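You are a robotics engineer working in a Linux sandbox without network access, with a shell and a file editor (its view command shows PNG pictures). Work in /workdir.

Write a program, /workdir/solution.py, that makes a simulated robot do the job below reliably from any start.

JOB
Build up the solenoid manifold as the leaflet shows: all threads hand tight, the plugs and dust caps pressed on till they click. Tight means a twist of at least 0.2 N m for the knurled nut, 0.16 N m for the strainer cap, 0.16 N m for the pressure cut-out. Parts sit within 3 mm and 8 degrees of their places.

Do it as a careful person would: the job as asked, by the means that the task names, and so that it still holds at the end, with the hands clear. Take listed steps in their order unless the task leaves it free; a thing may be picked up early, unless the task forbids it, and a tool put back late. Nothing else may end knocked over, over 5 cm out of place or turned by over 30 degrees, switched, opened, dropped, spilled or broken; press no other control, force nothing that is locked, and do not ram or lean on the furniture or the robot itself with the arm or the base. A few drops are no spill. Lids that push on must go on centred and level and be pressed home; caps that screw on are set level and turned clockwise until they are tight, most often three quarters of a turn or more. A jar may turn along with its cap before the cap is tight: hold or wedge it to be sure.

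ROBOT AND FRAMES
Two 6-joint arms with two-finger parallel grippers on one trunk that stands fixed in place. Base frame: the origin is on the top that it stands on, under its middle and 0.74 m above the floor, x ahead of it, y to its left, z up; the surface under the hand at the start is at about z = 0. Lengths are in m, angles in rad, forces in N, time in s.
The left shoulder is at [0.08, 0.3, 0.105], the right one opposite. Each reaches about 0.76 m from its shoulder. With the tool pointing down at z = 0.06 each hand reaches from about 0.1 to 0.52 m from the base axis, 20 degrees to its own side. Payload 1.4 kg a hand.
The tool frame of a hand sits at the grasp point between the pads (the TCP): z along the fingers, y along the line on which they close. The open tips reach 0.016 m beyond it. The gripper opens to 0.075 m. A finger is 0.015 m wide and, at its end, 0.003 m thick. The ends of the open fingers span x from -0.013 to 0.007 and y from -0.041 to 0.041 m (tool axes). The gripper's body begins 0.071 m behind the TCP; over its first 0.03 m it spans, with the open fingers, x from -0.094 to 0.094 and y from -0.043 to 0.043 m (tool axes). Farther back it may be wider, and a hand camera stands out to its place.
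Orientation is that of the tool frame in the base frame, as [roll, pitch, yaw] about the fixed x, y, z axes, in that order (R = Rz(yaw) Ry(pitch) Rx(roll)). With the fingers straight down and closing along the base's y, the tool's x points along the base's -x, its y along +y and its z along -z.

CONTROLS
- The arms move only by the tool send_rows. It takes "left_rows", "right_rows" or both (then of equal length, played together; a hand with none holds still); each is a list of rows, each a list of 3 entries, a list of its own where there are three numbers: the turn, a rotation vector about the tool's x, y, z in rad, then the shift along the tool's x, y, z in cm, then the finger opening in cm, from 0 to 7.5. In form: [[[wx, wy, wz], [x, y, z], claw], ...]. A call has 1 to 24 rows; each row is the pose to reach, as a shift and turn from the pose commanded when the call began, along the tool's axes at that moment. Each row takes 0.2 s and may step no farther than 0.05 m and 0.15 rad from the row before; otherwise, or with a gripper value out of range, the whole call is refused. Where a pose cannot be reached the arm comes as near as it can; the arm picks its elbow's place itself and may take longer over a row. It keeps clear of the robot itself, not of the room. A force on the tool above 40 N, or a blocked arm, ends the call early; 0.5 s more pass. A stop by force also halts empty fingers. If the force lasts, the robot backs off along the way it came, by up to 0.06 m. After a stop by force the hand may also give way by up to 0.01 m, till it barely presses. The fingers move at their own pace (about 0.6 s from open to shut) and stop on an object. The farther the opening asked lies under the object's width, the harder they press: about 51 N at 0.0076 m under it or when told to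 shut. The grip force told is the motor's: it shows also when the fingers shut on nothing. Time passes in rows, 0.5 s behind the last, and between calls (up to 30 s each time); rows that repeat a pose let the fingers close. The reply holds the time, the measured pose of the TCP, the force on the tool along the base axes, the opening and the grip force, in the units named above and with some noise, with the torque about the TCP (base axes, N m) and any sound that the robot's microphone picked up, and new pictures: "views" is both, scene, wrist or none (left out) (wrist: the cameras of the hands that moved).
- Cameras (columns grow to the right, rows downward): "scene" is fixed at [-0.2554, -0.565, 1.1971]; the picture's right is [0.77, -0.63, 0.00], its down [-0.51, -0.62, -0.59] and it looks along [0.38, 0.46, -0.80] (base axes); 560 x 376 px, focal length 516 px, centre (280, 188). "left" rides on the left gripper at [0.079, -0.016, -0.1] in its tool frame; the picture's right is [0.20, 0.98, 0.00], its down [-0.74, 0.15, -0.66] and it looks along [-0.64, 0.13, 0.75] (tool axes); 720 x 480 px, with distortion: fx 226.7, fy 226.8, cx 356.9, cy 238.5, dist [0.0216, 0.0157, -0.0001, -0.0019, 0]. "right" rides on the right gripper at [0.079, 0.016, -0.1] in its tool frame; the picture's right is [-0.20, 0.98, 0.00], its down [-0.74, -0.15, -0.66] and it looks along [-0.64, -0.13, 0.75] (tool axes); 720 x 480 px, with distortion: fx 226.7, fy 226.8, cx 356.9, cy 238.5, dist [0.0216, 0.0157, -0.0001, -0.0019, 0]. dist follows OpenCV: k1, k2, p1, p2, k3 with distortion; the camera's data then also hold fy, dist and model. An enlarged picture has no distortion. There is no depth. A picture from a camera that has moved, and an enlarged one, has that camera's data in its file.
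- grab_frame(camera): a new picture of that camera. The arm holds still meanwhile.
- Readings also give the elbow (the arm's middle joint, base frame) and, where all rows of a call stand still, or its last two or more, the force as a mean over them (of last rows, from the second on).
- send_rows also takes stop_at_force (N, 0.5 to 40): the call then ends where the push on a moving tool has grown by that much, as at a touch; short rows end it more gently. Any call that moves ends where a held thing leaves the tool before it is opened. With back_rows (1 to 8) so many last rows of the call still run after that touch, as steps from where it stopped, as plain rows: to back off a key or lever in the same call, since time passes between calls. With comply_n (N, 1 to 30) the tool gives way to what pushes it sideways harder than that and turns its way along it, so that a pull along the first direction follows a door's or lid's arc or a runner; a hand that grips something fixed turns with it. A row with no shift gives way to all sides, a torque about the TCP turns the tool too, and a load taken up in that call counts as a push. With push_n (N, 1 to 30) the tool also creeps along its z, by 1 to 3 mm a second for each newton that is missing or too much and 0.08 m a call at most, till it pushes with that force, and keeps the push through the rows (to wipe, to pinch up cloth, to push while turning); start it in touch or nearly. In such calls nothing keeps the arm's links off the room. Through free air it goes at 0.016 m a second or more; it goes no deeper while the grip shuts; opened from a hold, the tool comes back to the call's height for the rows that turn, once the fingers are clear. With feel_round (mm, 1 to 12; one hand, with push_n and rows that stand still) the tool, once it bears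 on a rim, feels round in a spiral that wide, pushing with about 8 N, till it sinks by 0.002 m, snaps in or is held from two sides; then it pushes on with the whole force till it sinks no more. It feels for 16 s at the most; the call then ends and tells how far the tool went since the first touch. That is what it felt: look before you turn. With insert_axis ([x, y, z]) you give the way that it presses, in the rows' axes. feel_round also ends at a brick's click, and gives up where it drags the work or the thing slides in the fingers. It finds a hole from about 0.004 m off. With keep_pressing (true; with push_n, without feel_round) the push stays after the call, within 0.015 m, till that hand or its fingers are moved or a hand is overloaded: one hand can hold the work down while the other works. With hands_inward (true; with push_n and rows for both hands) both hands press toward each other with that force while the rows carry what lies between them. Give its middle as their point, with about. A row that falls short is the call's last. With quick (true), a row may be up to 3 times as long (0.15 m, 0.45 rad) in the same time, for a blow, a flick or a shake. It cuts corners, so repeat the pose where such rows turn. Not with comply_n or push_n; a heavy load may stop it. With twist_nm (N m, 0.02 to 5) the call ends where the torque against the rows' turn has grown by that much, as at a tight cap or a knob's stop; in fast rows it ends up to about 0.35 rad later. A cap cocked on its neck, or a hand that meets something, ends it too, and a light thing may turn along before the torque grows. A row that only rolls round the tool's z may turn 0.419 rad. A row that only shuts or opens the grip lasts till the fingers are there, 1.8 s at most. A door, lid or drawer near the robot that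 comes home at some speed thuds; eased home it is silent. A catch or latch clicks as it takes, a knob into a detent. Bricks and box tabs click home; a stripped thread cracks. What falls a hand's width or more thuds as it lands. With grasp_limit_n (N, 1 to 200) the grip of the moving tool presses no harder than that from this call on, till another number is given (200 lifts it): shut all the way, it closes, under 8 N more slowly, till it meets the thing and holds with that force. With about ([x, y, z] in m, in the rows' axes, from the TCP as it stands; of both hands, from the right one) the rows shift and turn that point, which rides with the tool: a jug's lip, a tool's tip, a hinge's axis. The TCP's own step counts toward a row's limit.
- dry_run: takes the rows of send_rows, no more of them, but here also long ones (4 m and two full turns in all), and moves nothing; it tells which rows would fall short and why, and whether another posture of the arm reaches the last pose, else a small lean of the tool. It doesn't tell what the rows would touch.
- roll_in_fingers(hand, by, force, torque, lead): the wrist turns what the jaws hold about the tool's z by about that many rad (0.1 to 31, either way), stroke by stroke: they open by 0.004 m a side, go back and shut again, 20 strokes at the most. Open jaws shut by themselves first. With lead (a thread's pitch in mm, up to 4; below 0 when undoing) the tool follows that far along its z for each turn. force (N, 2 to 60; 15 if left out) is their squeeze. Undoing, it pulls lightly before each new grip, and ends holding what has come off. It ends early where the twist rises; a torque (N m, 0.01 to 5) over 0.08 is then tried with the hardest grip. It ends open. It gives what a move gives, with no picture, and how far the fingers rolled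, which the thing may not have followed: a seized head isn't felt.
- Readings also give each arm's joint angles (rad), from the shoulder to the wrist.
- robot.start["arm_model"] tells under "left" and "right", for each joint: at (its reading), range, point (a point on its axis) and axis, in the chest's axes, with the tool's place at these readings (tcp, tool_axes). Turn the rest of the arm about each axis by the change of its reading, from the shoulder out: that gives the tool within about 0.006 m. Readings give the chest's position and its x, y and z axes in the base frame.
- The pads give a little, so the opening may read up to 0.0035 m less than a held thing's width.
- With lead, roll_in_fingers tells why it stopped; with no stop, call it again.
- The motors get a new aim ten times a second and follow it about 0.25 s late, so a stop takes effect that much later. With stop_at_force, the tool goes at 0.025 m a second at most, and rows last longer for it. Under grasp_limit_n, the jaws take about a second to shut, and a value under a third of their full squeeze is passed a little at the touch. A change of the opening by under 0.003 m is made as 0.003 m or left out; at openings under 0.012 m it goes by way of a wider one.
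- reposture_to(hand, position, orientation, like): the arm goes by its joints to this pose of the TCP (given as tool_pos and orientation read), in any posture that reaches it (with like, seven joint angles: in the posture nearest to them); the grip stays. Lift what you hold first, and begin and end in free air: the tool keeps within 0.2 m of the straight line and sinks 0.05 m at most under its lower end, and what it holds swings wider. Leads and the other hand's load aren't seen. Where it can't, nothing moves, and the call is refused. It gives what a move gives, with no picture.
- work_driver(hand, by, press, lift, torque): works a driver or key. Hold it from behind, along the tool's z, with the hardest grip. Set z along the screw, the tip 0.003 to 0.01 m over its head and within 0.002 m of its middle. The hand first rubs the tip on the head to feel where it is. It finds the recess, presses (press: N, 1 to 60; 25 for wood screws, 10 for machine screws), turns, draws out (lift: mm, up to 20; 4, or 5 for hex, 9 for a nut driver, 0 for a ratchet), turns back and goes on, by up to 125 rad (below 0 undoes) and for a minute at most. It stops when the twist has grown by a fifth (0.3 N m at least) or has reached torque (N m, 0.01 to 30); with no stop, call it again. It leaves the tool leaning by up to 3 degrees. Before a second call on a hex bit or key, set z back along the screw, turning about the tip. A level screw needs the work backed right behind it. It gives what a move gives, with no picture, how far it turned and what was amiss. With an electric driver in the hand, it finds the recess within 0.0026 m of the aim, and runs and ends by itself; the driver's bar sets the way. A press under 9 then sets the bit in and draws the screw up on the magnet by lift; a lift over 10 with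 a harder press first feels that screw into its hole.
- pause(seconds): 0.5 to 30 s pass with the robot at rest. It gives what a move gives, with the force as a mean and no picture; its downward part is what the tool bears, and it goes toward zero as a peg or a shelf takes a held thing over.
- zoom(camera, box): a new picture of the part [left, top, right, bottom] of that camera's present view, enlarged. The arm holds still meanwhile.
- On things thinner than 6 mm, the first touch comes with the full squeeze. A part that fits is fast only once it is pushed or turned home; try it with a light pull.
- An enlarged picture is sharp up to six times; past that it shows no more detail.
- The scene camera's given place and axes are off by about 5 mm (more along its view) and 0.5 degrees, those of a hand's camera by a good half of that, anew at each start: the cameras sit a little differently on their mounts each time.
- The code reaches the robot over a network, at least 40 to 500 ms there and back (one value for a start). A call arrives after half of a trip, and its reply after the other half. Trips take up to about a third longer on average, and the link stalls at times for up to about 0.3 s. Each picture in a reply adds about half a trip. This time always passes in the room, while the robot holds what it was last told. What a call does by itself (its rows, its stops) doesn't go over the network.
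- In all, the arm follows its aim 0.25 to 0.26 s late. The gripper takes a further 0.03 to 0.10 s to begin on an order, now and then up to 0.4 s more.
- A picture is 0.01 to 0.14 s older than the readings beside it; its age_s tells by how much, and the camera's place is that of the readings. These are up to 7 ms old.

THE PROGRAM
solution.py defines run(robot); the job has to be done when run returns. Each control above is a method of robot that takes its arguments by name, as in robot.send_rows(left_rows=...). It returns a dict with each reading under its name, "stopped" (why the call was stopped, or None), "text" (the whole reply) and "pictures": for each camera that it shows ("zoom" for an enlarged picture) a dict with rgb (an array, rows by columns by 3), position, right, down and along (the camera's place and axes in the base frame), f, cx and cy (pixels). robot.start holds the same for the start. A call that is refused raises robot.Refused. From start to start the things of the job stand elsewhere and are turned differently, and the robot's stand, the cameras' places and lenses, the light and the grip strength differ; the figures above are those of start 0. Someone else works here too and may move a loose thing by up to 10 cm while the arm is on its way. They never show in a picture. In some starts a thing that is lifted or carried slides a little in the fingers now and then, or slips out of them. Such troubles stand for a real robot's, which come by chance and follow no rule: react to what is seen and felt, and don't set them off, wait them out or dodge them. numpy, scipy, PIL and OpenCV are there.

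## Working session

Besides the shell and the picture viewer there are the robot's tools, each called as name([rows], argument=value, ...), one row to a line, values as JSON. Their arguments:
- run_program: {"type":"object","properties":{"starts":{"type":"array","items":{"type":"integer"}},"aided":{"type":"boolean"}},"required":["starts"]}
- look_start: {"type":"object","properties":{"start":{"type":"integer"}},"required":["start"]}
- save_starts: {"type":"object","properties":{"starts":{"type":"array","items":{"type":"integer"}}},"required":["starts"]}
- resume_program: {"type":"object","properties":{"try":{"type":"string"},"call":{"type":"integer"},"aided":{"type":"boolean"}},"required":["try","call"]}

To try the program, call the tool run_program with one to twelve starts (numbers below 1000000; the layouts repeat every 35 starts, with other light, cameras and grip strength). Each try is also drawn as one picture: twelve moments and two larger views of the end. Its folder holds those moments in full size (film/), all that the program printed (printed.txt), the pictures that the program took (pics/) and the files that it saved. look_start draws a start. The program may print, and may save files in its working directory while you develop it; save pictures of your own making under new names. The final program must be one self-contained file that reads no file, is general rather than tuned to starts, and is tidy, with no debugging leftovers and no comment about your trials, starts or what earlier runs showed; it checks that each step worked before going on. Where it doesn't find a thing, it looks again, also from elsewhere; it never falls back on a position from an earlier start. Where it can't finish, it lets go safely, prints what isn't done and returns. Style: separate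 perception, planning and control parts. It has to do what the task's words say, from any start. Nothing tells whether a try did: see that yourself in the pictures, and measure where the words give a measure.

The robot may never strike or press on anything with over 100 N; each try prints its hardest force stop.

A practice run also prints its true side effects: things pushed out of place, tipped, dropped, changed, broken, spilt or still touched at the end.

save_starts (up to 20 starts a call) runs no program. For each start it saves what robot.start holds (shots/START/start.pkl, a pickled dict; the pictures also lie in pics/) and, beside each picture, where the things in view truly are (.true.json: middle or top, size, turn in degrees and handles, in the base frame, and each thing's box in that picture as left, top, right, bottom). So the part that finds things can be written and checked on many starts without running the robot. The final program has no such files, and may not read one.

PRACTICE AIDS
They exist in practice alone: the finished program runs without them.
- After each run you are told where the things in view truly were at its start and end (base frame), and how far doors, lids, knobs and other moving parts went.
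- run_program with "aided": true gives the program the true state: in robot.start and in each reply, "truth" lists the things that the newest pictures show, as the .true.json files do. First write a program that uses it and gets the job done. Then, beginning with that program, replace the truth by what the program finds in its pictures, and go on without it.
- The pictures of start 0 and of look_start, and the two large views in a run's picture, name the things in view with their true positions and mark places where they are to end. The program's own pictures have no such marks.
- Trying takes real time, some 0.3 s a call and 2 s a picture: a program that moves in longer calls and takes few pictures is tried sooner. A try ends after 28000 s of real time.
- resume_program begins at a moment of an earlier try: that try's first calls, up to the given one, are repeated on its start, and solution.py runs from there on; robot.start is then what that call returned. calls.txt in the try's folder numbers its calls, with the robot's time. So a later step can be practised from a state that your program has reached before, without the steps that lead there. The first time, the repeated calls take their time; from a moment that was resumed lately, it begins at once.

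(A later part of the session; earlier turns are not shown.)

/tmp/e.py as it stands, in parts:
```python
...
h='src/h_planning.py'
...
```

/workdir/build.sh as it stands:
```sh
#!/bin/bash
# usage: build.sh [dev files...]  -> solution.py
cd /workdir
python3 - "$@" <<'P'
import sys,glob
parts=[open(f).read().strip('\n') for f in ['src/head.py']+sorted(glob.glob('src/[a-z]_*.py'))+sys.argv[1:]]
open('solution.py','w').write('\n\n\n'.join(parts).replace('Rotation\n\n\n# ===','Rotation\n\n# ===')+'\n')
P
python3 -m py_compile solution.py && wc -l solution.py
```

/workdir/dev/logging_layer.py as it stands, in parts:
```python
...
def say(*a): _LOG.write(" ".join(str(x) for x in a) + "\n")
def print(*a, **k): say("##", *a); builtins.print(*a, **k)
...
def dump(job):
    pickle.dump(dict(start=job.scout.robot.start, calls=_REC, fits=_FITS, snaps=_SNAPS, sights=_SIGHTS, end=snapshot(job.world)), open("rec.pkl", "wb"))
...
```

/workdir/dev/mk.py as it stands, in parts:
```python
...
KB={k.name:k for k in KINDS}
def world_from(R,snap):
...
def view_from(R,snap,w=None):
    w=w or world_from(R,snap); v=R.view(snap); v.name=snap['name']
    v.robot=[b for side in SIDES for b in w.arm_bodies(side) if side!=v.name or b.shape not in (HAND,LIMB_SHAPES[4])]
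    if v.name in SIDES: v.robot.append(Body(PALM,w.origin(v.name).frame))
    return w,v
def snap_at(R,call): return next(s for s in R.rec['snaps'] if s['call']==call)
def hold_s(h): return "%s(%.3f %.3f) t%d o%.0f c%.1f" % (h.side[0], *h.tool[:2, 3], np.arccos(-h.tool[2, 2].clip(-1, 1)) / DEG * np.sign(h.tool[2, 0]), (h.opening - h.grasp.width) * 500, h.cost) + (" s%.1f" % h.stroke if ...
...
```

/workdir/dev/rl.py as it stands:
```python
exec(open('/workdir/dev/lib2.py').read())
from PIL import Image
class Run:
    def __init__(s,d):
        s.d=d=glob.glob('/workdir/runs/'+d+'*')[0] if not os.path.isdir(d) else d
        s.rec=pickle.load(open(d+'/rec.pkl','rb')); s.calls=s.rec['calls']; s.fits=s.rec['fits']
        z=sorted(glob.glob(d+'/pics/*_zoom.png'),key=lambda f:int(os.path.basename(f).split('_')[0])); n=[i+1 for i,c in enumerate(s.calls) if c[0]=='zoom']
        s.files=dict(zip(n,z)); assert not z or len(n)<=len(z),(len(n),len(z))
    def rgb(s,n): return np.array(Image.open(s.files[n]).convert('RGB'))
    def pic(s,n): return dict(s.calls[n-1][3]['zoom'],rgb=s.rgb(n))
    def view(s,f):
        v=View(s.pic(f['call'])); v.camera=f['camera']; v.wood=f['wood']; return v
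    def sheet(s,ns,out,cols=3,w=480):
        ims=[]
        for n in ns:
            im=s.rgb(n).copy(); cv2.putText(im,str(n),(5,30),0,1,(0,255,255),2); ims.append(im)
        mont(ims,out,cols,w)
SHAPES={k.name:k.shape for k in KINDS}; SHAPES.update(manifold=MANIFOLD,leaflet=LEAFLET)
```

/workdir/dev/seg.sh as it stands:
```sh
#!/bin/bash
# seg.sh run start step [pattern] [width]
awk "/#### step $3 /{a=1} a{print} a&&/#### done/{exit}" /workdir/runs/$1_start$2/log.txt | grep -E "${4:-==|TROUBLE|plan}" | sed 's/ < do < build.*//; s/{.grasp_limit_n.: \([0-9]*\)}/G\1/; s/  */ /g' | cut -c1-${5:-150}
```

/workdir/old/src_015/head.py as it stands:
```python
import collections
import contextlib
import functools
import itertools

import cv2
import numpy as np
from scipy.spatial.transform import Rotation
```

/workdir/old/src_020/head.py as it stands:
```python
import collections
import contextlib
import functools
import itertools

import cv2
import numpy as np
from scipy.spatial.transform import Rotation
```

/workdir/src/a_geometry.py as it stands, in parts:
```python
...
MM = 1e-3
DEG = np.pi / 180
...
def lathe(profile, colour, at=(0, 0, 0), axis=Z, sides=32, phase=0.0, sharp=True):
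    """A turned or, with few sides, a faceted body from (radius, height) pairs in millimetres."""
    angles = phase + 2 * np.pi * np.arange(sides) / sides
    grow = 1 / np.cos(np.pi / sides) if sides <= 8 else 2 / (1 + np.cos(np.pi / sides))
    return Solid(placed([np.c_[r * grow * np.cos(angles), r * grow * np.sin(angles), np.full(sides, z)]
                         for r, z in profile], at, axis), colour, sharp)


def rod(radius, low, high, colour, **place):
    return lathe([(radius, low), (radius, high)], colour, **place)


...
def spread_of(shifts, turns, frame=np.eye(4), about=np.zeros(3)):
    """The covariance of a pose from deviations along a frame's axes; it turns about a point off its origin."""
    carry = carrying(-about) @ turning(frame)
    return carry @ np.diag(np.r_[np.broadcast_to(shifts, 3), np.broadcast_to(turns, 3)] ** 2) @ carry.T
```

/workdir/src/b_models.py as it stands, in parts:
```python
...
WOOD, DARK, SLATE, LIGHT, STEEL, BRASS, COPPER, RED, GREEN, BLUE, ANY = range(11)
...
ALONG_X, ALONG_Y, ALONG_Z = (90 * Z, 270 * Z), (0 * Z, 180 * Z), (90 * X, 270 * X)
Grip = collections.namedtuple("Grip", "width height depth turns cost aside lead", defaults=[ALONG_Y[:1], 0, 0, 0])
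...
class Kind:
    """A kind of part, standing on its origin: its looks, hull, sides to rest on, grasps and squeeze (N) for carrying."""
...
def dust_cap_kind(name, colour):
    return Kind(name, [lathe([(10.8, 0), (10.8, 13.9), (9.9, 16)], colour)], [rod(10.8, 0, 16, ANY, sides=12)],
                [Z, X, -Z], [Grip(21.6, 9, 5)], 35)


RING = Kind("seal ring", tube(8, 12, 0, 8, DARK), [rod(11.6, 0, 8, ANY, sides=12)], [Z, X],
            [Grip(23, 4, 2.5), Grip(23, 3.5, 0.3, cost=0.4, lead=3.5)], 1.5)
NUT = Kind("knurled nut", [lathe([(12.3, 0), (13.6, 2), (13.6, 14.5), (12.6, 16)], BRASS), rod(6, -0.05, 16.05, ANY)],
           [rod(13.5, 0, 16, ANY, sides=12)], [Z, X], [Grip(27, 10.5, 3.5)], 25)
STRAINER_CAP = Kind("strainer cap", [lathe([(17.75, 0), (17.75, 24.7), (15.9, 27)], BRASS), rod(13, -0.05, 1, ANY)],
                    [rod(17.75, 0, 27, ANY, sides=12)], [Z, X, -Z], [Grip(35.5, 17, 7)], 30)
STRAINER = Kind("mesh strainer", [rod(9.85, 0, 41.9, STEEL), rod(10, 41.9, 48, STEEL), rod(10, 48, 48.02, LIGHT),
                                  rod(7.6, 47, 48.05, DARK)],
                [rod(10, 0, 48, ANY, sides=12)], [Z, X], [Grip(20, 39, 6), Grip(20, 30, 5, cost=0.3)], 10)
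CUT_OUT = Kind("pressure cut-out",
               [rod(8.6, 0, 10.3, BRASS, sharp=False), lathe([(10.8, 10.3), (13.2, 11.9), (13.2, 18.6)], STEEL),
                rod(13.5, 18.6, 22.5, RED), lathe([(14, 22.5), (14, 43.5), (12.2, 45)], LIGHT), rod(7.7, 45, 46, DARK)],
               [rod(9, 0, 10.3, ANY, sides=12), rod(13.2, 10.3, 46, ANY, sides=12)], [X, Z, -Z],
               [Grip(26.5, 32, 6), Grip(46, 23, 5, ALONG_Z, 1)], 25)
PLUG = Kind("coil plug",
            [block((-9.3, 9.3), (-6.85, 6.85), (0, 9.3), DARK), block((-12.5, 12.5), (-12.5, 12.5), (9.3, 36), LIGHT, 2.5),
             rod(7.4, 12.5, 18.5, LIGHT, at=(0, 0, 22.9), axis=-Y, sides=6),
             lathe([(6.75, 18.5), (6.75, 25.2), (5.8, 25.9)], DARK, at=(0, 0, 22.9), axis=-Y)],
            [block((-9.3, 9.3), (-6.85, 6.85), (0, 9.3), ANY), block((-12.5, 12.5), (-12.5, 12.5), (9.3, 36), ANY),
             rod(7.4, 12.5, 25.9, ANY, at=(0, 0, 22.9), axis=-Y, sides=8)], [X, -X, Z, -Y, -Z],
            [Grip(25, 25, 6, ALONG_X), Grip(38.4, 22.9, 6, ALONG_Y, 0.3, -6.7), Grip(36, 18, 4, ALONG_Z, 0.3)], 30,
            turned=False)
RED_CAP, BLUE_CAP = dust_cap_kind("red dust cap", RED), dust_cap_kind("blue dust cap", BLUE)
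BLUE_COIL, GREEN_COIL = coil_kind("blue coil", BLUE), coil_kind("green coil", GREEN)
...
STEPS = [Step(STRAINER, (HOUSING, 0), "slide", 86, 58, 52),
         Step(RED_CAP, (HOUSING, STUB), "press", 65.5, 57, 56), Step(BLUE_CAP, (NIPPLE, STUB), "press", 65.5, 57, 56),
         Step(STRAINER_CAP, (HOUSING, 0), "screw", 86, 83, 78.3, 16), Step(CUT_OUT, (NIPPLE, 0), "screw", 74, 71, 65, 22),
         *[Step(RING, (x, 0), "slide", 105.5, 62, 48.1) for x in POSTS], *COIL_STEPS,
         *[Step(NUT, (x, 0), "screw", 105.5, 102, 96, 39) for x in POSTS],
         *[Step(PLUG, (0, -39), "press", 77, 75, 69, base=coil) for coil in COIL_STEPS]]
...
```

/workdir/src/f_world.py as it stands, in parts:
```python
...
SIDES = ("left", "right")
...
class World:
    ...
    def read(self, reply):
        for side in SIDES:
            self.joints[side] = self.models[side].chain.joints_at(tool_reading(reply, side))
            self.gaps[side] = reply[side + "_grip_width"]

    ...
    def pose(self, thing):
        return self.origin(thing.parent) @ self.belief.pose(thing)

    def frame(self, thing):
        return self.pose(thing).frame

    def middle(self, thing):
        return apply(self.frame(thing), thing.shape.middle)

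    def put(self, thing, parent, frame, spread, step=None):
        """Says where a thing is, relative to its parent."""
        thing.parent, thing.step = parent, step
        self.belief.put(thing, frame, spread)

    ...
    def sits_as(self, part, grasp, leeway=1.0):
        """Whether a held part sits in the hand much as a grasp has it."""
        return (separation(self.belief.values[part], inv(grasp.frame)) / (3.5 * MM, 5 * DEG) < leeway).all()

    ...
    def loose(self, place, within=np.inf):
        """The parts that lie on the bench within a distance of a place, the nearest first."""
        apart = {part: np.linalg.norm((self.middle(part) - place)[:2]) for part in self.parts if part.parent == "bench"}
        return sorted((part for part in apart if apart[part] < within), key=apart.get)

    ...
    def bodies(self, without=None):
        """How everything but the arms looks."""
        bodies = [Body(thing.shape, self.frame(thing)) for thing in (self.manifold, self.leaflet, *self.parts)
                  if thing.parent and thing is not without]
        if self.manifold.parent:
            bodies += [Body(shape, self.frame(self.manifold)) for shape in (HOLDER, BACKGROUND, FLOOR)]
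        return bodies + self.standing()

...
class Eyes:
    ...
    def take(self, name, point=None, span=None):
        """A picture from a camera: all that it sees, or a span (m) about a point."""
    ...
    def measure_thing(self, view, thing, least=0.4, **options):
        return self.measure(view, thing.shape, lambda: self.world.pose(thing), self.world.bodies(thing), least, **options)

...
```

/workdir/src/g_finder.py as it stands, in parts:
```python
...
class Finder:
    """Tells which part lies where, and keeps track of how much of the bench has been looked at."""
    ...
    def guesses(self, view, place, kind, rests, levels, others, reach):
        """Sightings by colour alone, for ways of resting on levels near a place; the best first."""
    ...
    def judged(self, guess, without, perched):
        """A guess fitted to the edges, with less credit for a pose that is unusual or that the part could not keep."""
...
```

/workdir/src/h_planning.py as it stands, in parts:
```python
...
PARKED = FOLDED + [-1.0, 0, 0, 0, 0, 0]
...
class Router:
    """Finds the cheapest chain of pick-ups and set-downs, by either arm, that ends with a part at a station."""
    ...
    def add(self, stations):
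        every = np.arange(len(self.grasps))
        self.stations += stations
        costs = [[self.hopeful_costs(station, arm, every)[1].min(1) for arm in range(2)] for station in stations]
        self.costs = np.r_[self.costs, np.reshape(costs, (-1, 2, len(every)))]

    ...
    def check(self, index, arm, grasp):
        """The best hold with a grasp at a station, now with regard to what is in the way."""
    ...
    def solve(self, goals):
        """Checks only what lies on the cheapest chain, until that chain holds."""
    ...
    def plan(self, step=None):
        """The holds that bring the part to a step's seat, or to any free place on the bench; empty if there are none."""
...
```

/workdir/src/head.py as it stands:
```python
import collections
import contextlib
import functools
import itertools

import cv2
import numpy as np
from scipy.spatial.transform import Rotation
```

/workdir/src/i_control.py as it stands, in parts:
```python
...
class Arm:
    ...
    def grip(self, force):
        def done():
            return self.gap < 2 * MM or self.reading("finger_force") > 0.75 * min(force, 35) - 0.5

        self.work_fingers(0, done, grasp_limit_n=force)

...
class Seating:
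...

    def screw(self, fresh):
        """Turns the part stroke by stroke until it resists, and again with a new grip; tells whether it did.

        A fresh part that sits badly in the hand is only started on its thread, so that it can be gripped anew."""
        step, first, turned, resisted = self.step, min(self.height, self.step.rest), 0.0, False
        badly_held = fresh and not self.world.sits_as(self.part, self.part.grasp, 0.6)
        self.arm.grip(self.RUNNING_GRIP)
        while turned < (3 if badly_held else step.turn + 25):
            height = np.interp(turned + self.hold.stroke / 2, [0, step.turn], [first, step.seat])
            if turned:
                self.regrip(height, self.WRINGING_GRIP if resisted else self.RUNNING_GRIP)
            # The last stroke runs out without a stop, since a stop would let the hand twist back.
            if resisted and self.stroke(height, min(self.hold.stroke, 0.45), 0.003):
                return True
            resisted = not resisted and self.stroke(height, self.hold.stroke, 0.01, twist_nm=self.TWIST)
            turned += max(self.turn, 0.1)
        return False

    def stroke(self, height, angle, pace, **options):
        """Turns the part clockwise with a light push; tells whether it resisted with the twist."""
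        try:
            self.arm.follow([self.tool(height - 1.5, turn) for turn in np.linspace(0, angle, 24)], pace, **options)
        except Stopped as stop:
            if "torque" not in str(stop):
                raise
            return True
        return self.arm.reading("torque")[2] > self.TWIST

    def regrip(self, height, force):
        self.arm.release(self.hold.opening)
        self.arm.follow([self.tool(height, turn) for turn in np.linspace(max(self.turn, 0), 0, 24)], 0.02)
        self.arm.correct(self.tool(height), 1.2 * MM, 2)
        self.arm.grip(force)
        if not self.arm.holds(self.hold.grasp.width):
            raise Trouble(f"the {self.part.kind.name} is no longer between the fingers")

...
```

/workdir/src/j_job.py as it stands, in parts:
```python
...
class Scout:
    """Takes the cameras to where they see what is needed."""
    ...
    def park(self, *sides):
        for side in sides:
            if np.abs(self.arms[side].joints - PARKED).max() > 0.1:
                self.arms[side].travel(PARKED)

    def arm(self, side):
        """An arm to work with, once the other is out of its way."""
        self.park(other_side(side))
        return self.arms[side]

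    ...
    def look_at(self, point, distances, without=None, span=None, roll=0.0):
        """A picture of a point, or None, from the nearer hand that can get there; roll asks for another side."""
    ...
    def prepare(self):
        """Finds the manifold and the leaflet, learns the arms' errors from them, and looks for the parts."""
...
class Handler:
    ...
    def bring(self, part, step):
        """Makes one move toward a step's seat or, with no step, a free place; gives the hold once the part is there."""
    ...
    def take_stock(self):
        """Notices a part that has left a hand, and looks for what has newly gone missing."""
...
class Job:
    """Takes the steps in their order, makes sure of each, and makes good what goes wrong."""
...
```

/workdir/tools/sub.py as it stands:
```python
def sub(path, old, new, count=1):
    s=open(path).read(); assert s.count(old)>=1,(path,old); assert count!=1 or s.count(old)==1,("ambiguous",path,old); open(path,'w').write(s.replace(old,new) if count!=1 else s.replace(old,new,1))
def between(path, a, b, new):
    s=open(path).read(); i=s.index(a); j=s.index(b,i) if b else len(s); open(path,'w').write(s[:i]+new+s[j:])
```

```bash
cd /workdir && f(){ dev/seg.sh 027 $1 $2 'twist_nm|AT stroke|AT regrip|send . 1[0-9] gap 2|== fit_on' 200 | sed "s/{'twist_nm': 0.26}/TW/; s/(left hand).*//; s/(right hand).*//; s/send . //" | awk '/stopped in/{n++} {a[NR]=$0} n==1&&!k{k=NR} END{for(i=k-'$3';i<k+'$4';i++)print a[i]}' | cut -c1-120; echo; }; f 1 12 8 18; f 0 13 5 14; f 2 5 5 12
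```

```text
 AT stroke False [-0.5 0.4 98.4] tilt [ 0.1 -0.2] turn 2.74
 AT regrip [-0.6 0.2 98.1] tilt [ 0.1 -0.1] turn -0.00
[703 1315s] 24 TW gap 26.9 g 25.7 F [0.9, -0.8, 1.7] T [-0.02, -0.06, 0.03] 
 AT stroke False [-0.5 -0. 97.3] tilt [-0.3 -0.4] turn 2.74
 AT regrip [-0.4 0. 96.8] tilt [-0.2 -0.1] turn -0.01
[707 1329s] 24 TW gap 26.3 g 31.3 F [1.4, -1.3, 1.2] T [-0.09, -0.03, 0.04] 
 AT stroke False [ 0.4 -0.4 96.3] tilt [-0.2 -0.5] turn 2.74
 AT regrip [-0.1 -0.8 97.6] tilt [-0. -0.2] turn -0.00
[711 1342s] 24 TW gap 26.3 g 31.3 F [-1.0, 1.2, -0.1] T [0.04, 0.2, -0.11] stopped in row 18 
 AT stroke True [-0.4 -0.6 97. ] tilt [-0.4 -0.6] turn 2.03
 AT regrip [-0.3 -0.6 97.2] tilt [ 0.1 -0. ] turn -0.00
 AT stroke False [ 0.7 -0.1 96.7] tilt [-0.2 -0.6] turn 0.43
 AT regrip [ 0.3 -0.4 98.6] tilt [-0.2 -0.2] turn -0.00
[722 1361s] 24 TW gap 26.6 g 31.6 F [2.4, -0.8, 1.2] T [0.05, -0.01, -0.06] stopped in row 3 
 AT stroke True [ 0.7 -0.1 98.6] tilt [-0.1 0.4] turn 0.03
 AT regrip [ 0.6 -0.6 95.4] tilt [0. 0.1] turn 0.00
 AT stroke False [ 0.7 -0.3 95.1] tilt [-0. -0.3] turn 0.43
 AT regrip [-0.1 0. 97.5] tilt [0.2 0.2] turn -0.00
[730 1373s] 24 TW gap 26.3 g 31.9 F [1.0, 0.9, 1.1] T [-0.02, -0.01, -0.01] stopped in row 3 
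 AT stroke True [ 0.6 0.3 97.6] tilt [-0.1 -0.2] turn 0.03
 AT regrip [ 0.6 -0.5 96.6] tilt [0.1 0.2] turn 0.00
 AT stroke False [ 0.8 -0.1 96.2] tilt [-0.4 -0.2] turn 0.43
 AT regrip [-0.5 0.7 95. ] tilt [0.3 0.2] turn 0.01
[738 1386s] 24 TW gap 26.6 g 32.1 F [1.0, 0.3, 1.1] T [-0.14, -0.04, -0.03] stopped in row 3 
 AT stroke True [-0.3 1.4 94.8] tilt [ 0.1 -0.1] turn 0.04
 AT regrip [ 1. -1.2 95.2] tilt [0.1 0.3] turn 0.00

 AT stroke False [-0.1 -0.6 96.5] tilt [-0.4 0.2] turn 2.72
 AT regrip [ 0.1 -0.8 97.8] tilt [ 0. -0.2] turn -0.01
[861 1702s] 24 TW gap 26.9 g 30.2 F [1.4, -0.8, 2.4] T [-0.22, -0.02, 0.04] 
 AT stroke False [-0.9 0.2 97. ] tilt [-0.2 0. ] turn 2.74
 AT regrip [-0. -0.6 95.1] tilt [0.3 0.1] turn -0.00
[865 1714s] 24 TW gap 26.6 g 29.3 F [-1.6, 1.7, 0.2] T [-0.06, 0.16, -0.13] stopped in row 18 
 AT stroke True [ 0.5 -0.6 94.9] tilt [-0.7 -0.2] turn 2.01
 AT regrip [-0.2 -0.5 95.2] tilt [0.4 0.3] turn -0.01
 AT stroke False [ 0.5 0.6 94.9] tilt [-0.6 -0.4] turn 0.41
 AT regrip [-0.5 0.2 95.8] tilt [ 0.1 -0.3] turn 0.02
[873 1729s] 24 TW gap 26.9 g 29.0 F [2.9, -0.6, 1.5] T [-0.05, -0.01, -0.19] stopped in row 3 
 AT stroke True [-0.4 0.6 95.8] tilt [-0. -0.2] turn 0.07
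 AT regrip [-0.1 -0.5 95.1] tilt [0.4 0.2] turn -0.00
 AT stroke False [ 0.3 0.7 94.9] tilt [-0.6 -0.2] turn 0.41
 AT regrip [-0.1 -1. 96.1] tilt [0.1 0.1] turn 0.01
[881 1741s] 24 TW gap 26.7 g 29.9 F [1.3, -0.7, 1.2] T [-0.11, -0.01, -0.08] stopped in row 3 
 AT stroke True [ 0.2 -0.1 96. ] tilt [-0.1 -0.2] turn 0.05
 AT regrip [-0.4 -0.8 95.5] tilt [0.1 0.1] turn -0.00
 AT stroke False [ 0. 1. 95.3] tilt [-0.5 -0.3] turn 0.41

 AT stroke False [-0.3 0.2 65.7] tilt [0.3 0.1] turn 1.68
 AT regrip [ 0.3 0.5 65.8] tilt [0. 0.] turn 0.00
[377 651s] 16 TW gap 26.0 g 30.6 F [-0.5, -1.6, 2.0] T [-0.26, -0.32, 0.15] 
 AT stroke False [ 0.4 -0.3 65.9] tilt [-0.2 0.1] turn 1.67
 AT regrip [-0.7 -0.5 65.2] tilt [0. 0.1] turn -0.00
[381 658s] 16 TW gap 26.8 g 30.6 F [1.1, -1.0, -0.4] T [0.03, 0.01, -0.18] stopped in row 3 
 AT stroke True [ 0. -0.8 65.4] tilt [-0. 0.2] turn 0.24
 AT regrip [-0. -0.3 65.8] tilt [-0.2 0.1] turn -0.00
 AT stroke False [-3.2 -1.4 65.6] tilt [0.3 0.5] turn 0.41
 AT regrip [ 0.6 0.3 65.2] tilt [-0.2 0.2] turn -0.00
[392 674s] 16 TW gap 27.0 g 31.7 F [-1.6, 2.2, -0.5] T [0.02, -0.01, -0.23] stopped in row 3 
 AT stroke True [ 0.2 -0.9 65.1] tilt [0.2 0.3] turn 0.03
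 AT regrip [ 0.5 0.3 64.9] tilt [0. 0.1] turn -0.01
 AT stroke False [-3.3 -1.7 64.5] tilt [0.6 0.4] turn 0.40
 AT regrip [ 0.3 0.5 64.7] tilt [-0.2 0.1] turn -0.01
[401 686s] 16 TW gap 27.0 g 31.6 F [-3.0, 4.5, -0.7] T [-0.18, 0.08, -0.32] stopped in row 3 
 AT stroke True [-0.4 -1.1 64.6] tilt [0.2 0.1] turn 0.03
```

```bash
cd /workdir && cat dev/subset.py; python3 - <<'E'
exec(open('tools/sub.py').read())
p='src/b_models.py'
between(p,'NUT = Kind(','STRAINER_CAP = Kind','''NUT = Kind("knurled nut", [lathe([(13.2, 4), (14, 4.7), (14, 14.9), (12.75, 16)], BRASS), rod(9, 0, 4, BRASS),
                           rod(6.1, -0.05, 16.05, ANY)],
           [rod(9, 0, 4, ANY, sides=12), rod(13.6, 4, 16, ANY, sides=12)], [Z, X, -Z], [Grip(27, 10.5, 3.5)], 25)
''')
sub(p,'''    return Kind(name, [lathe([(10.8, 0), (10.8, 13.9), (9.9, 16)], colour)], [rod(10.8, 0, 16, ANY, sides=12)],
                [Z, X, -Z], [Grip(21.6, 9, 5)], 35)''','''    return Kind(name, [lathe([(10.8, 0), (10.8, 13.9), (9.9, 16)], colour), rod(7.7, -0.05, 1, ANY)],
                [rod(10.8, 0, 16, ANY, sides=12)], [Z, X, -Z], [Grip(21.6, 9, 5)], 35)''')
p='src/i_control.py'
between(p,'    def screw(self, fresh):','    def stroke(','''    def screw(self, fresh):
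        """Turns the part stroke by stroke until it resists, and wrings it with a harder grip; tells whether it is tight.

        A fresh part that sits badly in the hand is only started on its thread, so that it can be gripped anew."""
        step, first, turned, wrung = self.step, min(self.height, self.step.rest), 0.0, False
        badly_held = fresh and not self.world.sits_as(self.part, self.part.grasp, 0.6)
        self.arm.grip(self.RUNNING_GRIP)
        while turned < (3 if badly_held else step.turn + 25):
            height = np.interp(turned + self.hold.stroke / 2, [0, step.turn], [first, step.seat])
            if turned:
                self.regrip(height, self.RUNNING_GRIP)
            resisted = self.stroke(height, self.hold.stroke, 0.01, twist_nm=self.TWIST)
            stuck, wrung = wrung and self.turn < 0.3, resisted
            turned += max(self.turn, 0.3) + 2 * resisted
            if resisted:
                # This stroke runs out without a stop, since a stop lets the hand twist back.
                self.regrip(height, self.WRINGING_GRIP)
                if self.stroke(height, min(self.hold.stroke, 0.55), 0.003) or stuck:
                    return True
        return False

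''')
E
python3 - <<'E'
exec(open('/workdir/dev/mk.py').read())
R=Run('/workdir/runs/027_start13')
for call in (1037,1011,992):
    sn=snap_at(R,call); w,v=view_from(R,sn)
    class E: world=w
    F=Finder(E); si=[s for s in R.rec['sights'] if s['call']==call][0]; p=w.loose(si['place'])[0]
    for g in F.guesses(v,si['place'],NUT,NUT.rests,{0},w.bodies(p),0.015):
        j=F.judged(g,p,False) if g.merit>0 else g; print(call,g.frame[2,:3].round(),'m%.0f q%.2f'%(g.merit,j.quality))
E
```

```text
def _subset(self):
    self.scout.prepare()
    for k in (5, 8, 11, 14):
        self.do(STEPS[k])
Job.build = _subset

def _finish(self):
    self.handler.empty_hands()
Job.finish = _finish
1037 [ 0.  0. -1.] m481 q0.47
1037 [1. 0. 0.] m472 q0.24
1037 [0. 0. 1.] m463 q0.61
1011 [0. 0. 1.] m584 q0.91
1011 [ 0.  0. -1.] m574 q0.53
1011 [1. 0. 0.] m545 q0.39
992 [0. 0. 1.] m591 q0.92
992 [ 0.  0. -1.] m575 q0.53
992 [1. 0. 0.] m510 q0.34
```

```bash
cd /workdir && cat > dev/flip.py <<'E'
_stop = Router.stopovers
def _flipped(self, toward, upright=0.0):
    return [s._replace(cost=s.cost + 30 * (s.frame[2, 2] > -0.9)) for s in _stop(self, toward)]
def _put(self):
    places = _stop(self, self.here.frame[:3, 3]); self.add(places)
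    return self.solve([k for k, s in enumerate(self.stations) if k and s.frame[2, 2] < -0.9])[1]
def _build(self):
    self.scout.prepare(); w, h = self.world, self.handler
    keep = Router.put_away; Router.put_away = _put; shots = []
    for kind in (RED_CAP, BLUE_CAP, NUT, STRAINER_CAP):
        part = next(p for p in w.loose(np.array([0.25, 0.3, 0])) if p.kind is kind); h.failed_holds = []
        for _ in range(12):
            try:
                h.take_stock()
                if h.bring(part, None) and w.frame(part)[2, 2] < -0.9: break
            except Trouble: pass
        say("FLIPPED", kind.name, w.frame(part)[2, 2])
        if part.parent == "bench":
            m = w.middle(part)
            for d, roll in ((Scout.NEAR, 0), (Scout.NEAR, 1.5), (Scout.FAR, 1.5)):
                v = self.scout.look_at(m, d, part, 0.2, roll)
                if v: self.scout.eyes.measure_thing(v, part); shots.append((kind.name, v.call, m))
            self.scout.park(*SIDES); shots.append((kind.name, self.scout.eyes.take("scene", m, 0.2).call, m))
    pickle.dump(shots, open("shots.pkl", "wb"))
Job.build = _build
Job.finish = lambda self: None
E
./build.sh dev/logging_layer.py dev/flip.py
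```

```text
2641 solution.py
```

run_program(starts=[10,11], aided=true)

```text
start 10: the program ran to its end; ended at 156 s after 100 calls; force stops 0; side effects: none; picture: runs/030_start10/film.png
truly, at the start (base frame, m): seal ring middle [0.397, 0.295, 0.004], turned -165.0 degrees; valve coil middle [0.485, 0.367, 0.02], turned -4.0 degrees; seal ring middle [0.314, 0.254, 0.004], turned -101.0 degrees; valve coil middle [0.223, 0.258, 0.02], turned -29.0 degrees; seal ring middle [0.503, 0.246, 0.004], turned -137.0 degrees; valve coil middle [0.223, 0.381, 0.02], turned 77.0 degrees; mesh strainer middle [0.156, 0.008, 0.024], turned -102.0 degrees; knurled nut middle [0.481, -0.414, 0.008], turned 118.0 degrees; coil plug middle [0.33, -0.431, 0.013], turned -44.0 degrees; knurled nut middle [0.234, -0.212, 0.008], turned -8.0 degrees; coil plug middle [0.301, -0.194, 0.013], turned 149.0 degrees; knurled nut middle [0.164, -0.206, 0.008], turned -127.0 degrees; coil plug middle [0.26, -0.418, 0.013], turned 77.0 degrees; strainer cap middle [0.236, -0.016, 0.014], turned 106.0 degrees; pressure cut-out middle [0.233, -0.12, 0.013], turned 51.0 degrees; dust cap middle [0.609, -0.428, 0.008], turned 58.0 degrees
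truly, at the end (base frame, m): seal ring middle [0.397, 0.295, 0.004], turned -165.0 degrees; valve coil middle [0.485, 0.367, 0.02], turned -4.0 degrees; seal ring middle [0.314, 0.254, 0.004], turned -101.0 degrees; valve coil middle [0.223, 0.258, 0.02], turned -29.0 degrees; seal ring middle [0.503, 0.246, 0.004], turned -137.0 degrees; valve coil middle [0.223, 0.381, 0.02], turned 77.0 degrees; mesh strainer middle [0.156, 0.008, 0.024], turned -102.0 degrees; knurled nut middle [0.481, -0.414, 0.008], turned 118.0 degrees; coil plug middle [0.33, -0.431, 0.013], turned -44.0 degrees; knurled nut middle [0.234, -0.212, 0.008], turned -8.0 degrees; coil plug middle [0.301, -0.194, 0.013], turned 149.0 degrees; knurled nut middle [0.164, -0.206, 0.008], turned -127.0 degrees; coil plug middle [0.26, -0.418, 0.013], turned 77.0 degrees; strainer cap middle [0.236, -0.016, 0.014], turned 106.0 degrees; pressure cut-out middle [0.233, -0.12, 0.013], turned 51.0 degrees; dust cap middle [0.609, -0.428, 0.008], turned 58.0 degrees
end 156s cpu 78

start 11: the program ran to its end; ended at 178 s after 90 calls; force stops 0; side effects: none; picture: runs/030_start11/film.png
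truly, at the start (base frame, m): seal ring middle [0.293, 0.129, 0.004], turned -33.0 degrees; valve coil middle [0.307, 0.32, 0.02], turned 58.0 degrees; seal ring middle [0.543, 0.54, 0.004], turned -162.0 degrees; valve coil middle [0.334, 0.675, 0.02], turned -95.0 degrees; seal ring middle [0.549, 0.388, 0.004], turned -58.0 degrees; valve coil middle [0.331, 0.481, 0.02], turned -164.0 degrees; mesh strainer middle [0.638, 0.517, 0.024], turned -7.0 degrees; knurled nut middle [0.366, -0.231, 0.008], turned -115.0 degrees; coil plug middle [0.459, 0.04, 0.013], turned 52.0 degrees; knurled nut middle [0.26, 0.053, 0.008], turned 136.0 degrees; coil plug middle [0.283, 0.062, 0.013], turned -155.0 degrees; knurled nut middle [0.226, 0.132, 0.008], turned -158.0 degrees; coil plug middle [0.415, -0.11, 0.013], turned -92.0 degrees; strainer cap middle [0.46, 0.699, 0.014], turned -171.0 degrees; pressure cut-out middle [0.491, 0.226, 0.013], turned -65.0 degrees; dust cap middle [0.213, -0.139, 0.008], turned 60.0 degrees
truly, at the end (base frame, m): seal ring middle [0.293, 0.129, 0.004], turned -33.0 degrees; valve coil middle [0.307, 0.32, 0.02], turned 58.0 degrees; seal ring middle [0.543, 0.54, 0.004], turned -162.0 degrees; valve coil middle [0.334, 0.675, 0.02], turned -95.0 degrees; seal ring middle [0.549, 0.388, 0.004], turned -58.0 degrees; valve coil middle [0.331, 0.481, 0.02], turned -164.0 degrees; mesh strainer middle [0.638, 0.517, 0.024], turned -7.0 degrees; knurled nut middle [0.366, -0.231, 0.008], turned -115.0 degrees; coil plug middle [0.459, 0.04, 0.013], turned 52.0 degrees; knurled nut middle [0.26, 0.053, 0.008], turned 136.0 degrees; coil plug middle [0.283, 0.062, 0.013], turned -155.0 degrees; knurled nut middle [0.226, 0.132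, 0.008], turned -158.0 degrees; coil plug middle [0.415, -0.11, 0.013], turned -92.0 degrees; strainer cap middle [0.46, 0.699, 0.014], turned -171.0 degrees; pressure cut-out middle [0.491, 0.226, 0.013], turned -65.0 degrees; dust cap middle [0.213, -0.139, 0.008], turned 60.0 degrees
end 178s cpu 80
```

```bash
cd /workdir && cat > dev/rests.py <<'E'
exec(open('/workdir/dev/mk.py').read())
R=Run('/workdir/runs/030_start10')
for kind in [KB[n] for n in sys.argv[1:]] or (RING,NUT,RED_CAP,STRAINER_CAP,STRAINER,CUT_OUT,PLUG,GREEN_COIL):
    for rest in kind.rests:
        w=world_from(R,R.rec['end']); w.joints={s:PARKED.copy() for s in SIDES}
        p=next(p for p in w.parts if p.kind is kind); w.put(p,'bench',pose((0.28,0.13,0),0.5*Z)@rest,spread_of(MM,DEG))
        t=time.time(); H=Router(w,p).plan(next(s for s in STEPS if s.kind is kind))
        print(kind.name,rest[2,:3].round()+0,'%.0fs'%(time.time()-t),' | '.join(' '.join(hold_s(h).split()[2:]) for h in H))
E
python3 dev/rests.py
```

```text
seal ring [0. 0. 1.] 1s t7 o9 c2.1 | t7 o4 c1.6
seal ring [1. 0. 0.] 1s t-52 o9 c2.3 | t37 o4 c7.5
knurled nut [0. 0. 1.] 0s t-14 o9 c1.2 | t-15 o4 c2.0 s2.2
knurled nut [1. 0. 0.] 1s t-52 o9 c2.2 | t37 o9 c1.2 | t-14 o9 c0.4 | t-15 o4 c2.0 s2.2
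knurled nut [ 0.  0. -1.] 1s 
red dust cap [0. 0. 1.] 1s t-7 o9 c1.2 | t-7 o4 c1.0
red dust cap [1. 0. 0.] 1s t-44 o9 c1.7 | t45 o4 c9.9
red dust cap [ 0.  0. -1.] 1s 
strainer cap [0. 0. 1.] 0s t-7 o9 c1.1 | t-7 o4 c1.2 s2.7
strainer cap [1. 0. 0.] 1s t-52 o9 c2.0 | t37 o9 c1.2 | t-7 o9 c0.3 | t-7 o4 c1.2 s2.7
strainer cap [ 0.  0. -1.] 2s 
mesh strainer [0. 0. 1.] 0s t-7 o9 c1.0 | t-7 o4 c1.5
mesh strainer [1. 0. 0.] 1s t-44 o9 c2.0 | t45 o9 c1.3 | t-7 o9 c0.2 | t-7 o4 c1.5
pressure cut-out [1. 0. 0.] 2s t-44 o9 c1.7 | t45 o9 c1.2 | t0 o9 c0.2 | t0 o4 c1.1 s2.7
pressure cut-out [0. 0. 1.] 0s t-14 o9 c1.2 | t-14 o4 c1.9 s2.7
pressure cut-out [ 0.  0. -1.] 3s 
coil plug [1. 0. 0.] 3s t37 o5 c2.5 | t-52 o9 c1.5 | t-7 o9 c0.4 | t-7 o4 c1.1
coil plug [-1.  0.  0.] 3s t0 o9 c1.4 | t0 o9 c0.7 | t37 o9 c1.2 | t-52 o9 c1.3 | t-7 o9 c0.4 | t-7 o4 c1.1
coil plug [0. 0. 1.] 0s t-14 o9 c1.5 | t-14 o4 c2.1
coil plug [ 0. -1.  0.] 3s t-14 o9 c1.2 | t-14 o9 c0.4 | t-44 o9 c0.9 | t45 o9 c1.3 | t7 o9 c0.4 | t7 o4 c1.3
coil plug [ 0.  0. -1.] 2s 
green coil [0. 0. 1.] 2s t-22 o3 c2.7 | t-22 o4 c3.6
green coil [1. 0. 0.] 3s t-44 o9 c2.0 | t45 o9 c1.3 | t-7 o9 c0.5 | t-7 o4 c1.1
green coil [-1.  0.  0.] 3s t0 o9 c1.4 | t0 o9 c0.6 | t-52 o9 c1.8 | t37 o5 c1.4 | t-7 o9 c0.3 | t-7 o4 c1.1
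green coil [ 0. -1.  0.] 2s t-52 o9 c1.9 | t37 o5 c1.3 | t-14 o9 c0.5 | t-14 o4 c1.8
green coil [ 0.  0. -1.] 3s t-52 o9 c1.9 | t37 o9 c0.8 | t37 o9 c0.9 | t-52 o9 c1.2 | t-7 o9 c0.6 | t-7 o4 c1.1
```

```bash
cd /workdir && python3 - <<'E'
exec(open('tools/sub.py').read())
p='src/b_models.py'
sub(p,"[Grip(21.6, 9, 5)], 35)","[Grip(21.6, 9, 5), Grip(21.6, 6, 4, cost=1)], 35)")
sub(p,"[Z, X, -Z], [Grip(27, 10.5, 3.5)], 25)","[Z, X, -Z],\n           [Grip(27, 10.5, 3.5), Grip(27, 8.5, 3, cost=1)], 25)")
sub(p,"[Grip(35.5, 17, 7)], 30)","[Grip(35.5, 17, 7), Grip(35.5, 9, 6, cost=1)], 30)")
sub(p,"[Grip(26.5, 32, 6), Grip(46, 23, 5, ALONG_Z, 1)]","[Grip(26.5, 32, 6), Grip(26.5, 26, 4, cost=1), Grip(46, 23, 5, ALONG_Z, 1)]")
sub(p,'''Grip(36, 18, 4, ALONG_Z, 0.3)], 30,
            turned=False)''','''Grip(36, 18, 4, ALONG_Z, 0.3),
             Grip(25, 18, 5, ALONG_X, 1)], 30, turned=False)''')
E
python3 dev/rests.py "knurled nut" "red dust cap" "strainer cap" "pressure cut-out" "coil plug"
```

```text
knurled nut [0. 0. 1.] 0s t-14 o9 c1.2 | t-15 o4 c2.0 s2.2
knurled nut [1. 0. 0.] 2s t-52 o9 c2.2 | t37 o9 c1.2 | t-14 o9 c0.4 | t-15 o4 c2.0 s2.2
knurled nut [ 0.  0. -1.] 2s t37 o9 c3.1 | t-52 o9 c2.4 | t-52 o9 c1.3 | t37 o9 c1.3 | t-14 o9 c0.4 | t-15 o4 c2.0 s2.2
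red dust cap [0. 0. 1.] 1s t-7 o9 c1.2 | t-7 o4 c1.0
red dust cap [1. 0. 0.] 1s t-44 o9 c1.7 | t45 o4 c9.9
red dust cap [ 0.  0. -1.] 1s 
strainer cap [0. 0. 1.] 0s t-7 o9 c1.1 | t-7 o4 c1.2 s2.7
strainer cap [1. 0. 0.] 1s t-52 o9 c2.0 | t37 o9 c1.2 | t-7 o9 c0.3 | t-7 o4 c1.2 s2.7
strainer cap [ 0.  0. -1.] 2s t-52 o9 c2.9 | t37 o9 c1.8 | t-52 o9 c1.1 | t37 o9 c1.2 | t-7 o9 c0.3 | t-7 o4 c1.2 s2.7
pressure cut-out [1. 0. 0.] 3s t-44 o9 c1.7 | t45 o9 c1.2 | t0 o9 c0.2 | t0 o4 c1.1 s2.7
pressure cut-out [0. 0. 1.] 0s t-14 o9 c1.2 | t-14 o4 c1.9 s2.7
pressure cut-out [ 0.  0. -1.] 3s t37 o9 c2.9 | t-52 o9 c2.8 | t-44 o9 c0.9 | t45 o9 c1.0 | t-7 o9 c0.3 | t-7 o4 c1.2 s2.7
coil plug [1. 0. 0.] 3s t37 o5 c2.5 | t-52 o9 c1.5 | t-7 o9 c0.4 | t-7 o4 c1.1
coil plug [-1.  0.  0.] 3s t0 o9 c1.4 | t0 o9 c0.7 | t37 o9 c1.2 | t-52 o9 c1.3 | t-7 o9 c0.4 | t-7 o4 c1.1
coil plug [0. 0. 1.] 0s t-14 o9 c1.5 | t-14 o4 c2.1
coil plug [ 0. -1.  0.] 3s t-14 o9 c1.2 | t-14 o9 c0.4 | t-44 o9 c0.9 | t45 o9 c1.3 | t7 o9 c0.4 | t7 o4 c1.3
coil plug [ 0.  0. -1.] 3s t-15 o9 c1.2 | t-15 o9 c0.4 | t-52 o9 c2.1 | t37 o9 c1.9 | t37 o5 c1.6 | t-52 o9 c1.2 | t-7 o9 c0.4 | t-7 o4 c1.1
```

```bash
cd /workdir && python3 - <<'E'
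exec(open('tools/sub.py').read())
p='src/b_models.py'
sub(p,''', [Z, X, -Z], [Grip(21.6, 9, 5), Grip(21.6, 6, 4, cost=1)], 35)''',''', [Z, X, -Z],
                [Grip(21.6, 9, 5), Grip(21.6, 10, 3, cost=1), Grip(21.6, 6, 3, cost=1)], 35)''')
E
python3 dev/rests.py "red dust cap"; ./build.sh dev/logging_layer.py dev/flip.py
```

```text
red dust cap [0. 0. 1.] 1s t-7 o9 c1.2 | t-7 o4 c1.0
red dust cap [1. 0. 0.] 1s t-44 o9 c1.7 | t45 o4 c9.9
red dust cap [ 0.  0. -1.] 2s 
2643 solution.py
```

run_program(starts=[10,11], aided=true)

```text
start 10: the program ran to its end; ended at 477 s after 326 calls; force stops 0; side effects: none; picture: runs/031_start10/film.png
truly, at the start (base frame, m): seal ring middle [0.397, 0.295, 0.004], turned -165.0 degrees; valve coil middle [0.485, 0.367, 0.02], turned -4.0 degrees; seal ring middle [0.314, 0.254, 0.004], turned -101.0 degrees; valve coil middle [0.223, 0.258, 0.02], turned -29.0 degrees; seal ring middle [0.503, 0.246, 0.004], turned -137.0 degrees; valve coil middle [0.223, 0.381, 0.02], turned 77.0 degrees; mesh strainer middle [0.156, 0.008, 0.024], turned -102.0 degrees; knurled nut middle [0.481, -0.414, 0.008], turned 118.0 degrees; coil plug middle [0.33, -0.431, 0.013], turned -44.0 degrees; knurled nut middle [0.234, -0.212, 0.008], turned -8.0 degrees; coil plug middle [0.301, -0.194, 0.013], turned 149.0 degrees; knurled nut middle [0.164, -0.206, 0.008], turned -127.0 degrees; coil plug middle [0.26, -0.418, 0.013], turned 77.0 degrees; strainer cap middle [0.236, -0.016, 0.014], turned 106.0 degrees; pressure cut-out middle [0.233, -0.12, 0.013], turned 51.0 degrees; dust cap middle [0.609, -0.428, 0.008], turned 58.0 degrees
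truly, at the end (base frame, m): seal ring middle [0.397, 0.295, 0.004], turned -165.0 degrees; valve coil middle [0.485, 0.367, 0.02], turned -4.0 degrees; seal ring middle [0.314, 0.254, 0.004], turned -101.0 degrees; valve coil middle [0.223, 0.258, 0.02], turned -29.0 degrees; seal ring middle [0.503, 0.246, 0.004], turned -137.0 degrees; valve coil middle [0.223, 0.381, 0.02], turned 77.0 degrees; mesh strainer middle [0.156, 0.008, 0.024], turned -102.0 degrees; knurled nut middle [0.481, -0.414, 0.008], turned 118.0 degrees; coil plug middle [0.33, -0.431, 0.013], turned -44.0 degrees; knurled nut middle [0.23, -0.203, 0.008], turned -29.0 degrees; coil plug middle [0.301, -0.194, 0.013], turned 149.0 degrees; knurled nut middle [0.164, -0.206, 0.008], turned -127.0 degrees; coil plug middle [0.26, -0.418, 0.013], turned 77.0 degrees; strainer cap middle [0.206, 0.068, 0.014], turned -21.0 degrees; pressure cut-out middle [0.233, -0.12, 0.013], turned 51.0 degrees; dust cap middle [0.609, -0.428, 0.008], turned 58.0 degrees
end 477s cpu 156

start 11: the program ran to its end; ended at 415 s after 210 calls; force stops 0; side effects: none; picture: runs/031_start11/film.png
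truly, at the start (base frame, m): seal ring middle [0.293, 0.129, 0.004], turned -33.0 degrees; valve coil middle [0.307, 0.32, 0.02], turned 58.0 degrees; seal ring middle [0.543, 0.54, 0.004], turned -162.0 degrees; valve coil middle [0.334, 0.675, 0.02], turned -95.0 degrees; seal ring middle [0.549, 0.388, 0.004], turned -58.0 degrees; valve coil middle [0.331, 0.481, 0.02], turned -164.0 degrees; mesh strainer middle [0.638, 0.517, 0.024], turned -7.0 degrees; knurled nut middle [0.366, -0.231, 0.008], turned -115.0 degrees; coil plug middle [0.459, 0.04, 0.013], turned 52.0 degrees; knurled nut middle [0.26, 0.053, 0.008], turned 136.0 degrees; coil plug middle [0.283, 0.062, 0.013], turned -155.0 degrees; knurled nut middle [0.226, 0.132, 0.008], turned -158.0 degrees; coil plug middle [0.415, -0.11, 0.013], turned -92.0 degrees; strainer cap middle [0.46, 0.699, 0.014], turned -171.0 degrees; pressure cut-out middle [0.491, 0.226, 0.013], turned -65.0 degrees; dust cap middle [0.213, -0.139, 0.008], turned 60.0 degrees
truly, at the end (base frame, m): 
end 414s cpu 105
```

```bash
cd /workdir && for s in 10 11; do awk '/== searched/{a=1} a' runs/031_start$s/log.txt | grep -E "== (grasp|set_down|search )|TROUBLE|FLIPPED|cand" | cut -c1-110 | uniq | tail -32; echo; done; cat > /tmp/q.py <<'E'
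exec(open('/workdir/dev/mk.py').read())
R=Run('/workdir/runs/030_start10'); kind=RED_CAP
for rest in kind.rests:
    w=world_from(R,R.rec['end']); w.joints={s:PARKED.copy() for s in SIDES}
    p=next(p for p in w.parts if p.kind is kind); w.put(p,'bench',pose((0.28,0.13,0),2.5*Z)@rest,spread_of(MM,DEG))
    r=Router(w,p); ok=[g for g in range(len(r.grasps)) if np.isfinite(r.costs[0,:,g]).any()]
    print([(g//48,g%48*7.5-180, '' if min(r.check(0,a,g).cost for a in (0,1))<99 else 'X') for g in ok if g-1 not in ok or g+1 not in ok])
E
python3 /tmp/q.py
```

```text
!! TROUBLE the knurled nut is not where it was < inspect < bring < _build < run < <module> < _run_code < _run_
== search {} ['knurled nut']
    cand 185 [ 336. -366.] mesh strainer up [0. 0. 1.] m-0 q0.00  cpu 0.3
    cand 186 [ 369. -489.] mesh strainer up [0. 0. 1.] m-0 q0.00  cpu 0.3
    cand 189 [ 330. -363.] mesh strainer up [1. 0. 0.] m82 q-0.23 LEAN cpu 1.0
    cand 190 [ 366. -480.] mesh strainer up [1. 0. 0.] m29 q0.00  cpu 0.3
    cand 191 [ 366. -420.] mesh strainer up [1. 0. 0.] m149 q-0.41  cpu 0.8
    cand 192 [ 390. -429.] strainer cap up [ 0.  0. -1.] m111 q-0.69  cpu 0.7
    cand 193 [ 372. -363.] mesh strainer up [1. 0. 0.] m9 q0.00  cpu 0.2
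    cand 194 [ 411. -495.] mesh strainer up [1. 0. 0.] m16 q0.00  cpu 0.4
    cand 197 [ 372. -504.] strainer cap up [ 0.  0. -1.] m19 q0.00  cpu 0.3
    cand 198 [ 405. -492.] mesh strainer up [0. 0. 1.] m-0 q0.00  cpu 0.3
    cand 201 [ 234. -216.] knurled nut up [0. 0. 1.] m744 q0.79  cpu 0.8
    cand 203 [ 234. -215.] knurled nut up [0. 0. 1.] m70 q0.46  cpu 1.7
== grasp knurled nut [ 233.8 -212.7    8. ] 238s
== set_down knurled nut [ 228.5 -209.7   58.1] 264s
    cand 225 [ 228. -207.] knurled nut up [1. 0. 0.] m616 q0.57  cpu 0.8
== grasp knurled nut [ 227.5 -209.8   13.9] 286s
== set_down knurled nut [ 227.4 -207.7   52. ] 323s
FLIPPED knurled nut -1.0
    cand 255 [235. -17.] strainer cap up [0. 0. 1.] m1273 q0.78  cpu 0.6
== grasp strainer cap [234.  -18.7  13.5] 345s
!! TROUBLE stopped in row 6 (left hand): the held thing left the tool; the commanded pose is now the measured 
== search {} ['strainer cap']
    cand 274 [243. -33.] strainer cap up [0. 0. 1.] m530 q0.81  cpu 0.7
    cand 277 [239. -19.] strainer cap up [0. 0. 1.] m1240 q0.76  cpu 0.7
== grasp strainer cap [239.1 -18.4  13.5] 388s
== set_down strainer cap [185.8  68.8  60. ] 410s
    cand 298 [186.  66.] strainer cap up [1. 0. 0.] m1205 q0.57  cpu 0.5
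== grasp strainer cap [186.7  67.8  18.1] 430s
== set_down strainer cap [206.9  66.7  60.8] 454s
FLIPPED strainer cap -1.0

!! TROUBLE no hand can get at the red dust cap and bring it to its place < next_hold < bring < _build < run < 
FLIPPED red dust cap 0.999999544071398
!! TROUBLE no hand can get at the blue dust cap and bring it to its place < next_hold < bring < _build < run <
FLIPPED blue dust cap 0.9999995885054194
    cand 78 [225. 132.] knurled nut up [0. 0. 1.] m423 q0.86  cpu 0.4
== grasp knurled nut [224.4 131.7   8. ] 152s
== set_down knurled nut [166.6  67.6  58. ] 180s
    cand 101 [165.  66.] knurled nut up [1. 0. 0.] m621 q0.60 LEAN cpu 2.1
== grasp knurled nut [157.6  74.8  13.5] 203s
== set_down knurled nut [185.1  65.3  57.1] 227s
    cand 125 [186.  66.] knurled nut up [1. 0. 0.] m593 q0.71  cpu 0.7
== grasp knurled nut [184.3  63.3  13.8] 250s
== set_down knurled nut [82.8 64.8 52.3] 291s
FLIPPED knurled nut -1.0
    cand 160 [455. 699.] strainer cap up [0. 0. 1.] m1234 q0.74  cpu 0.5
== grasp strainer cap [454.4 702.5  13.5] 321s
== set_down strainer cap [140.6 549.8  61.4] 350s
    cand 184 [144. 549.] strainer cap up [1. 0. 0.] m848 q0.57  cpu 0.5
== grasp strainer cap [142.3 545.3  18. ] 367s
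== set_down strainer cap [121.  544.9  57.6] 395s
FLIPPED strainer cap -1.0

[(0, -45.0, ''), (0, 37.5, ''), (1, -45.0, ''), (1, 37.5, ''), (2, -22.5, ''), (2, 22.5, '')]
[(0, -135.0, ''), (0, -52.5, 'X'), (0, 90.0, ''), (1, -135.0, ''), (1, -60.0, 'X'), (1, 67.5, 'X'), (1, 105.0, ''), (2, -135.0, ''), (2, -52.5, 'X'), (2, 67.5, 'X'), (2, 105.0, '')]
[(0, -180.0, ''), (0, -165.0, ''), (0, 165.0, ''), (1, -157.5, ''), (1, 157.5, ''), (2, -142.5, ''), (2, 135.0, ''), (2, 172.5, '')]
```

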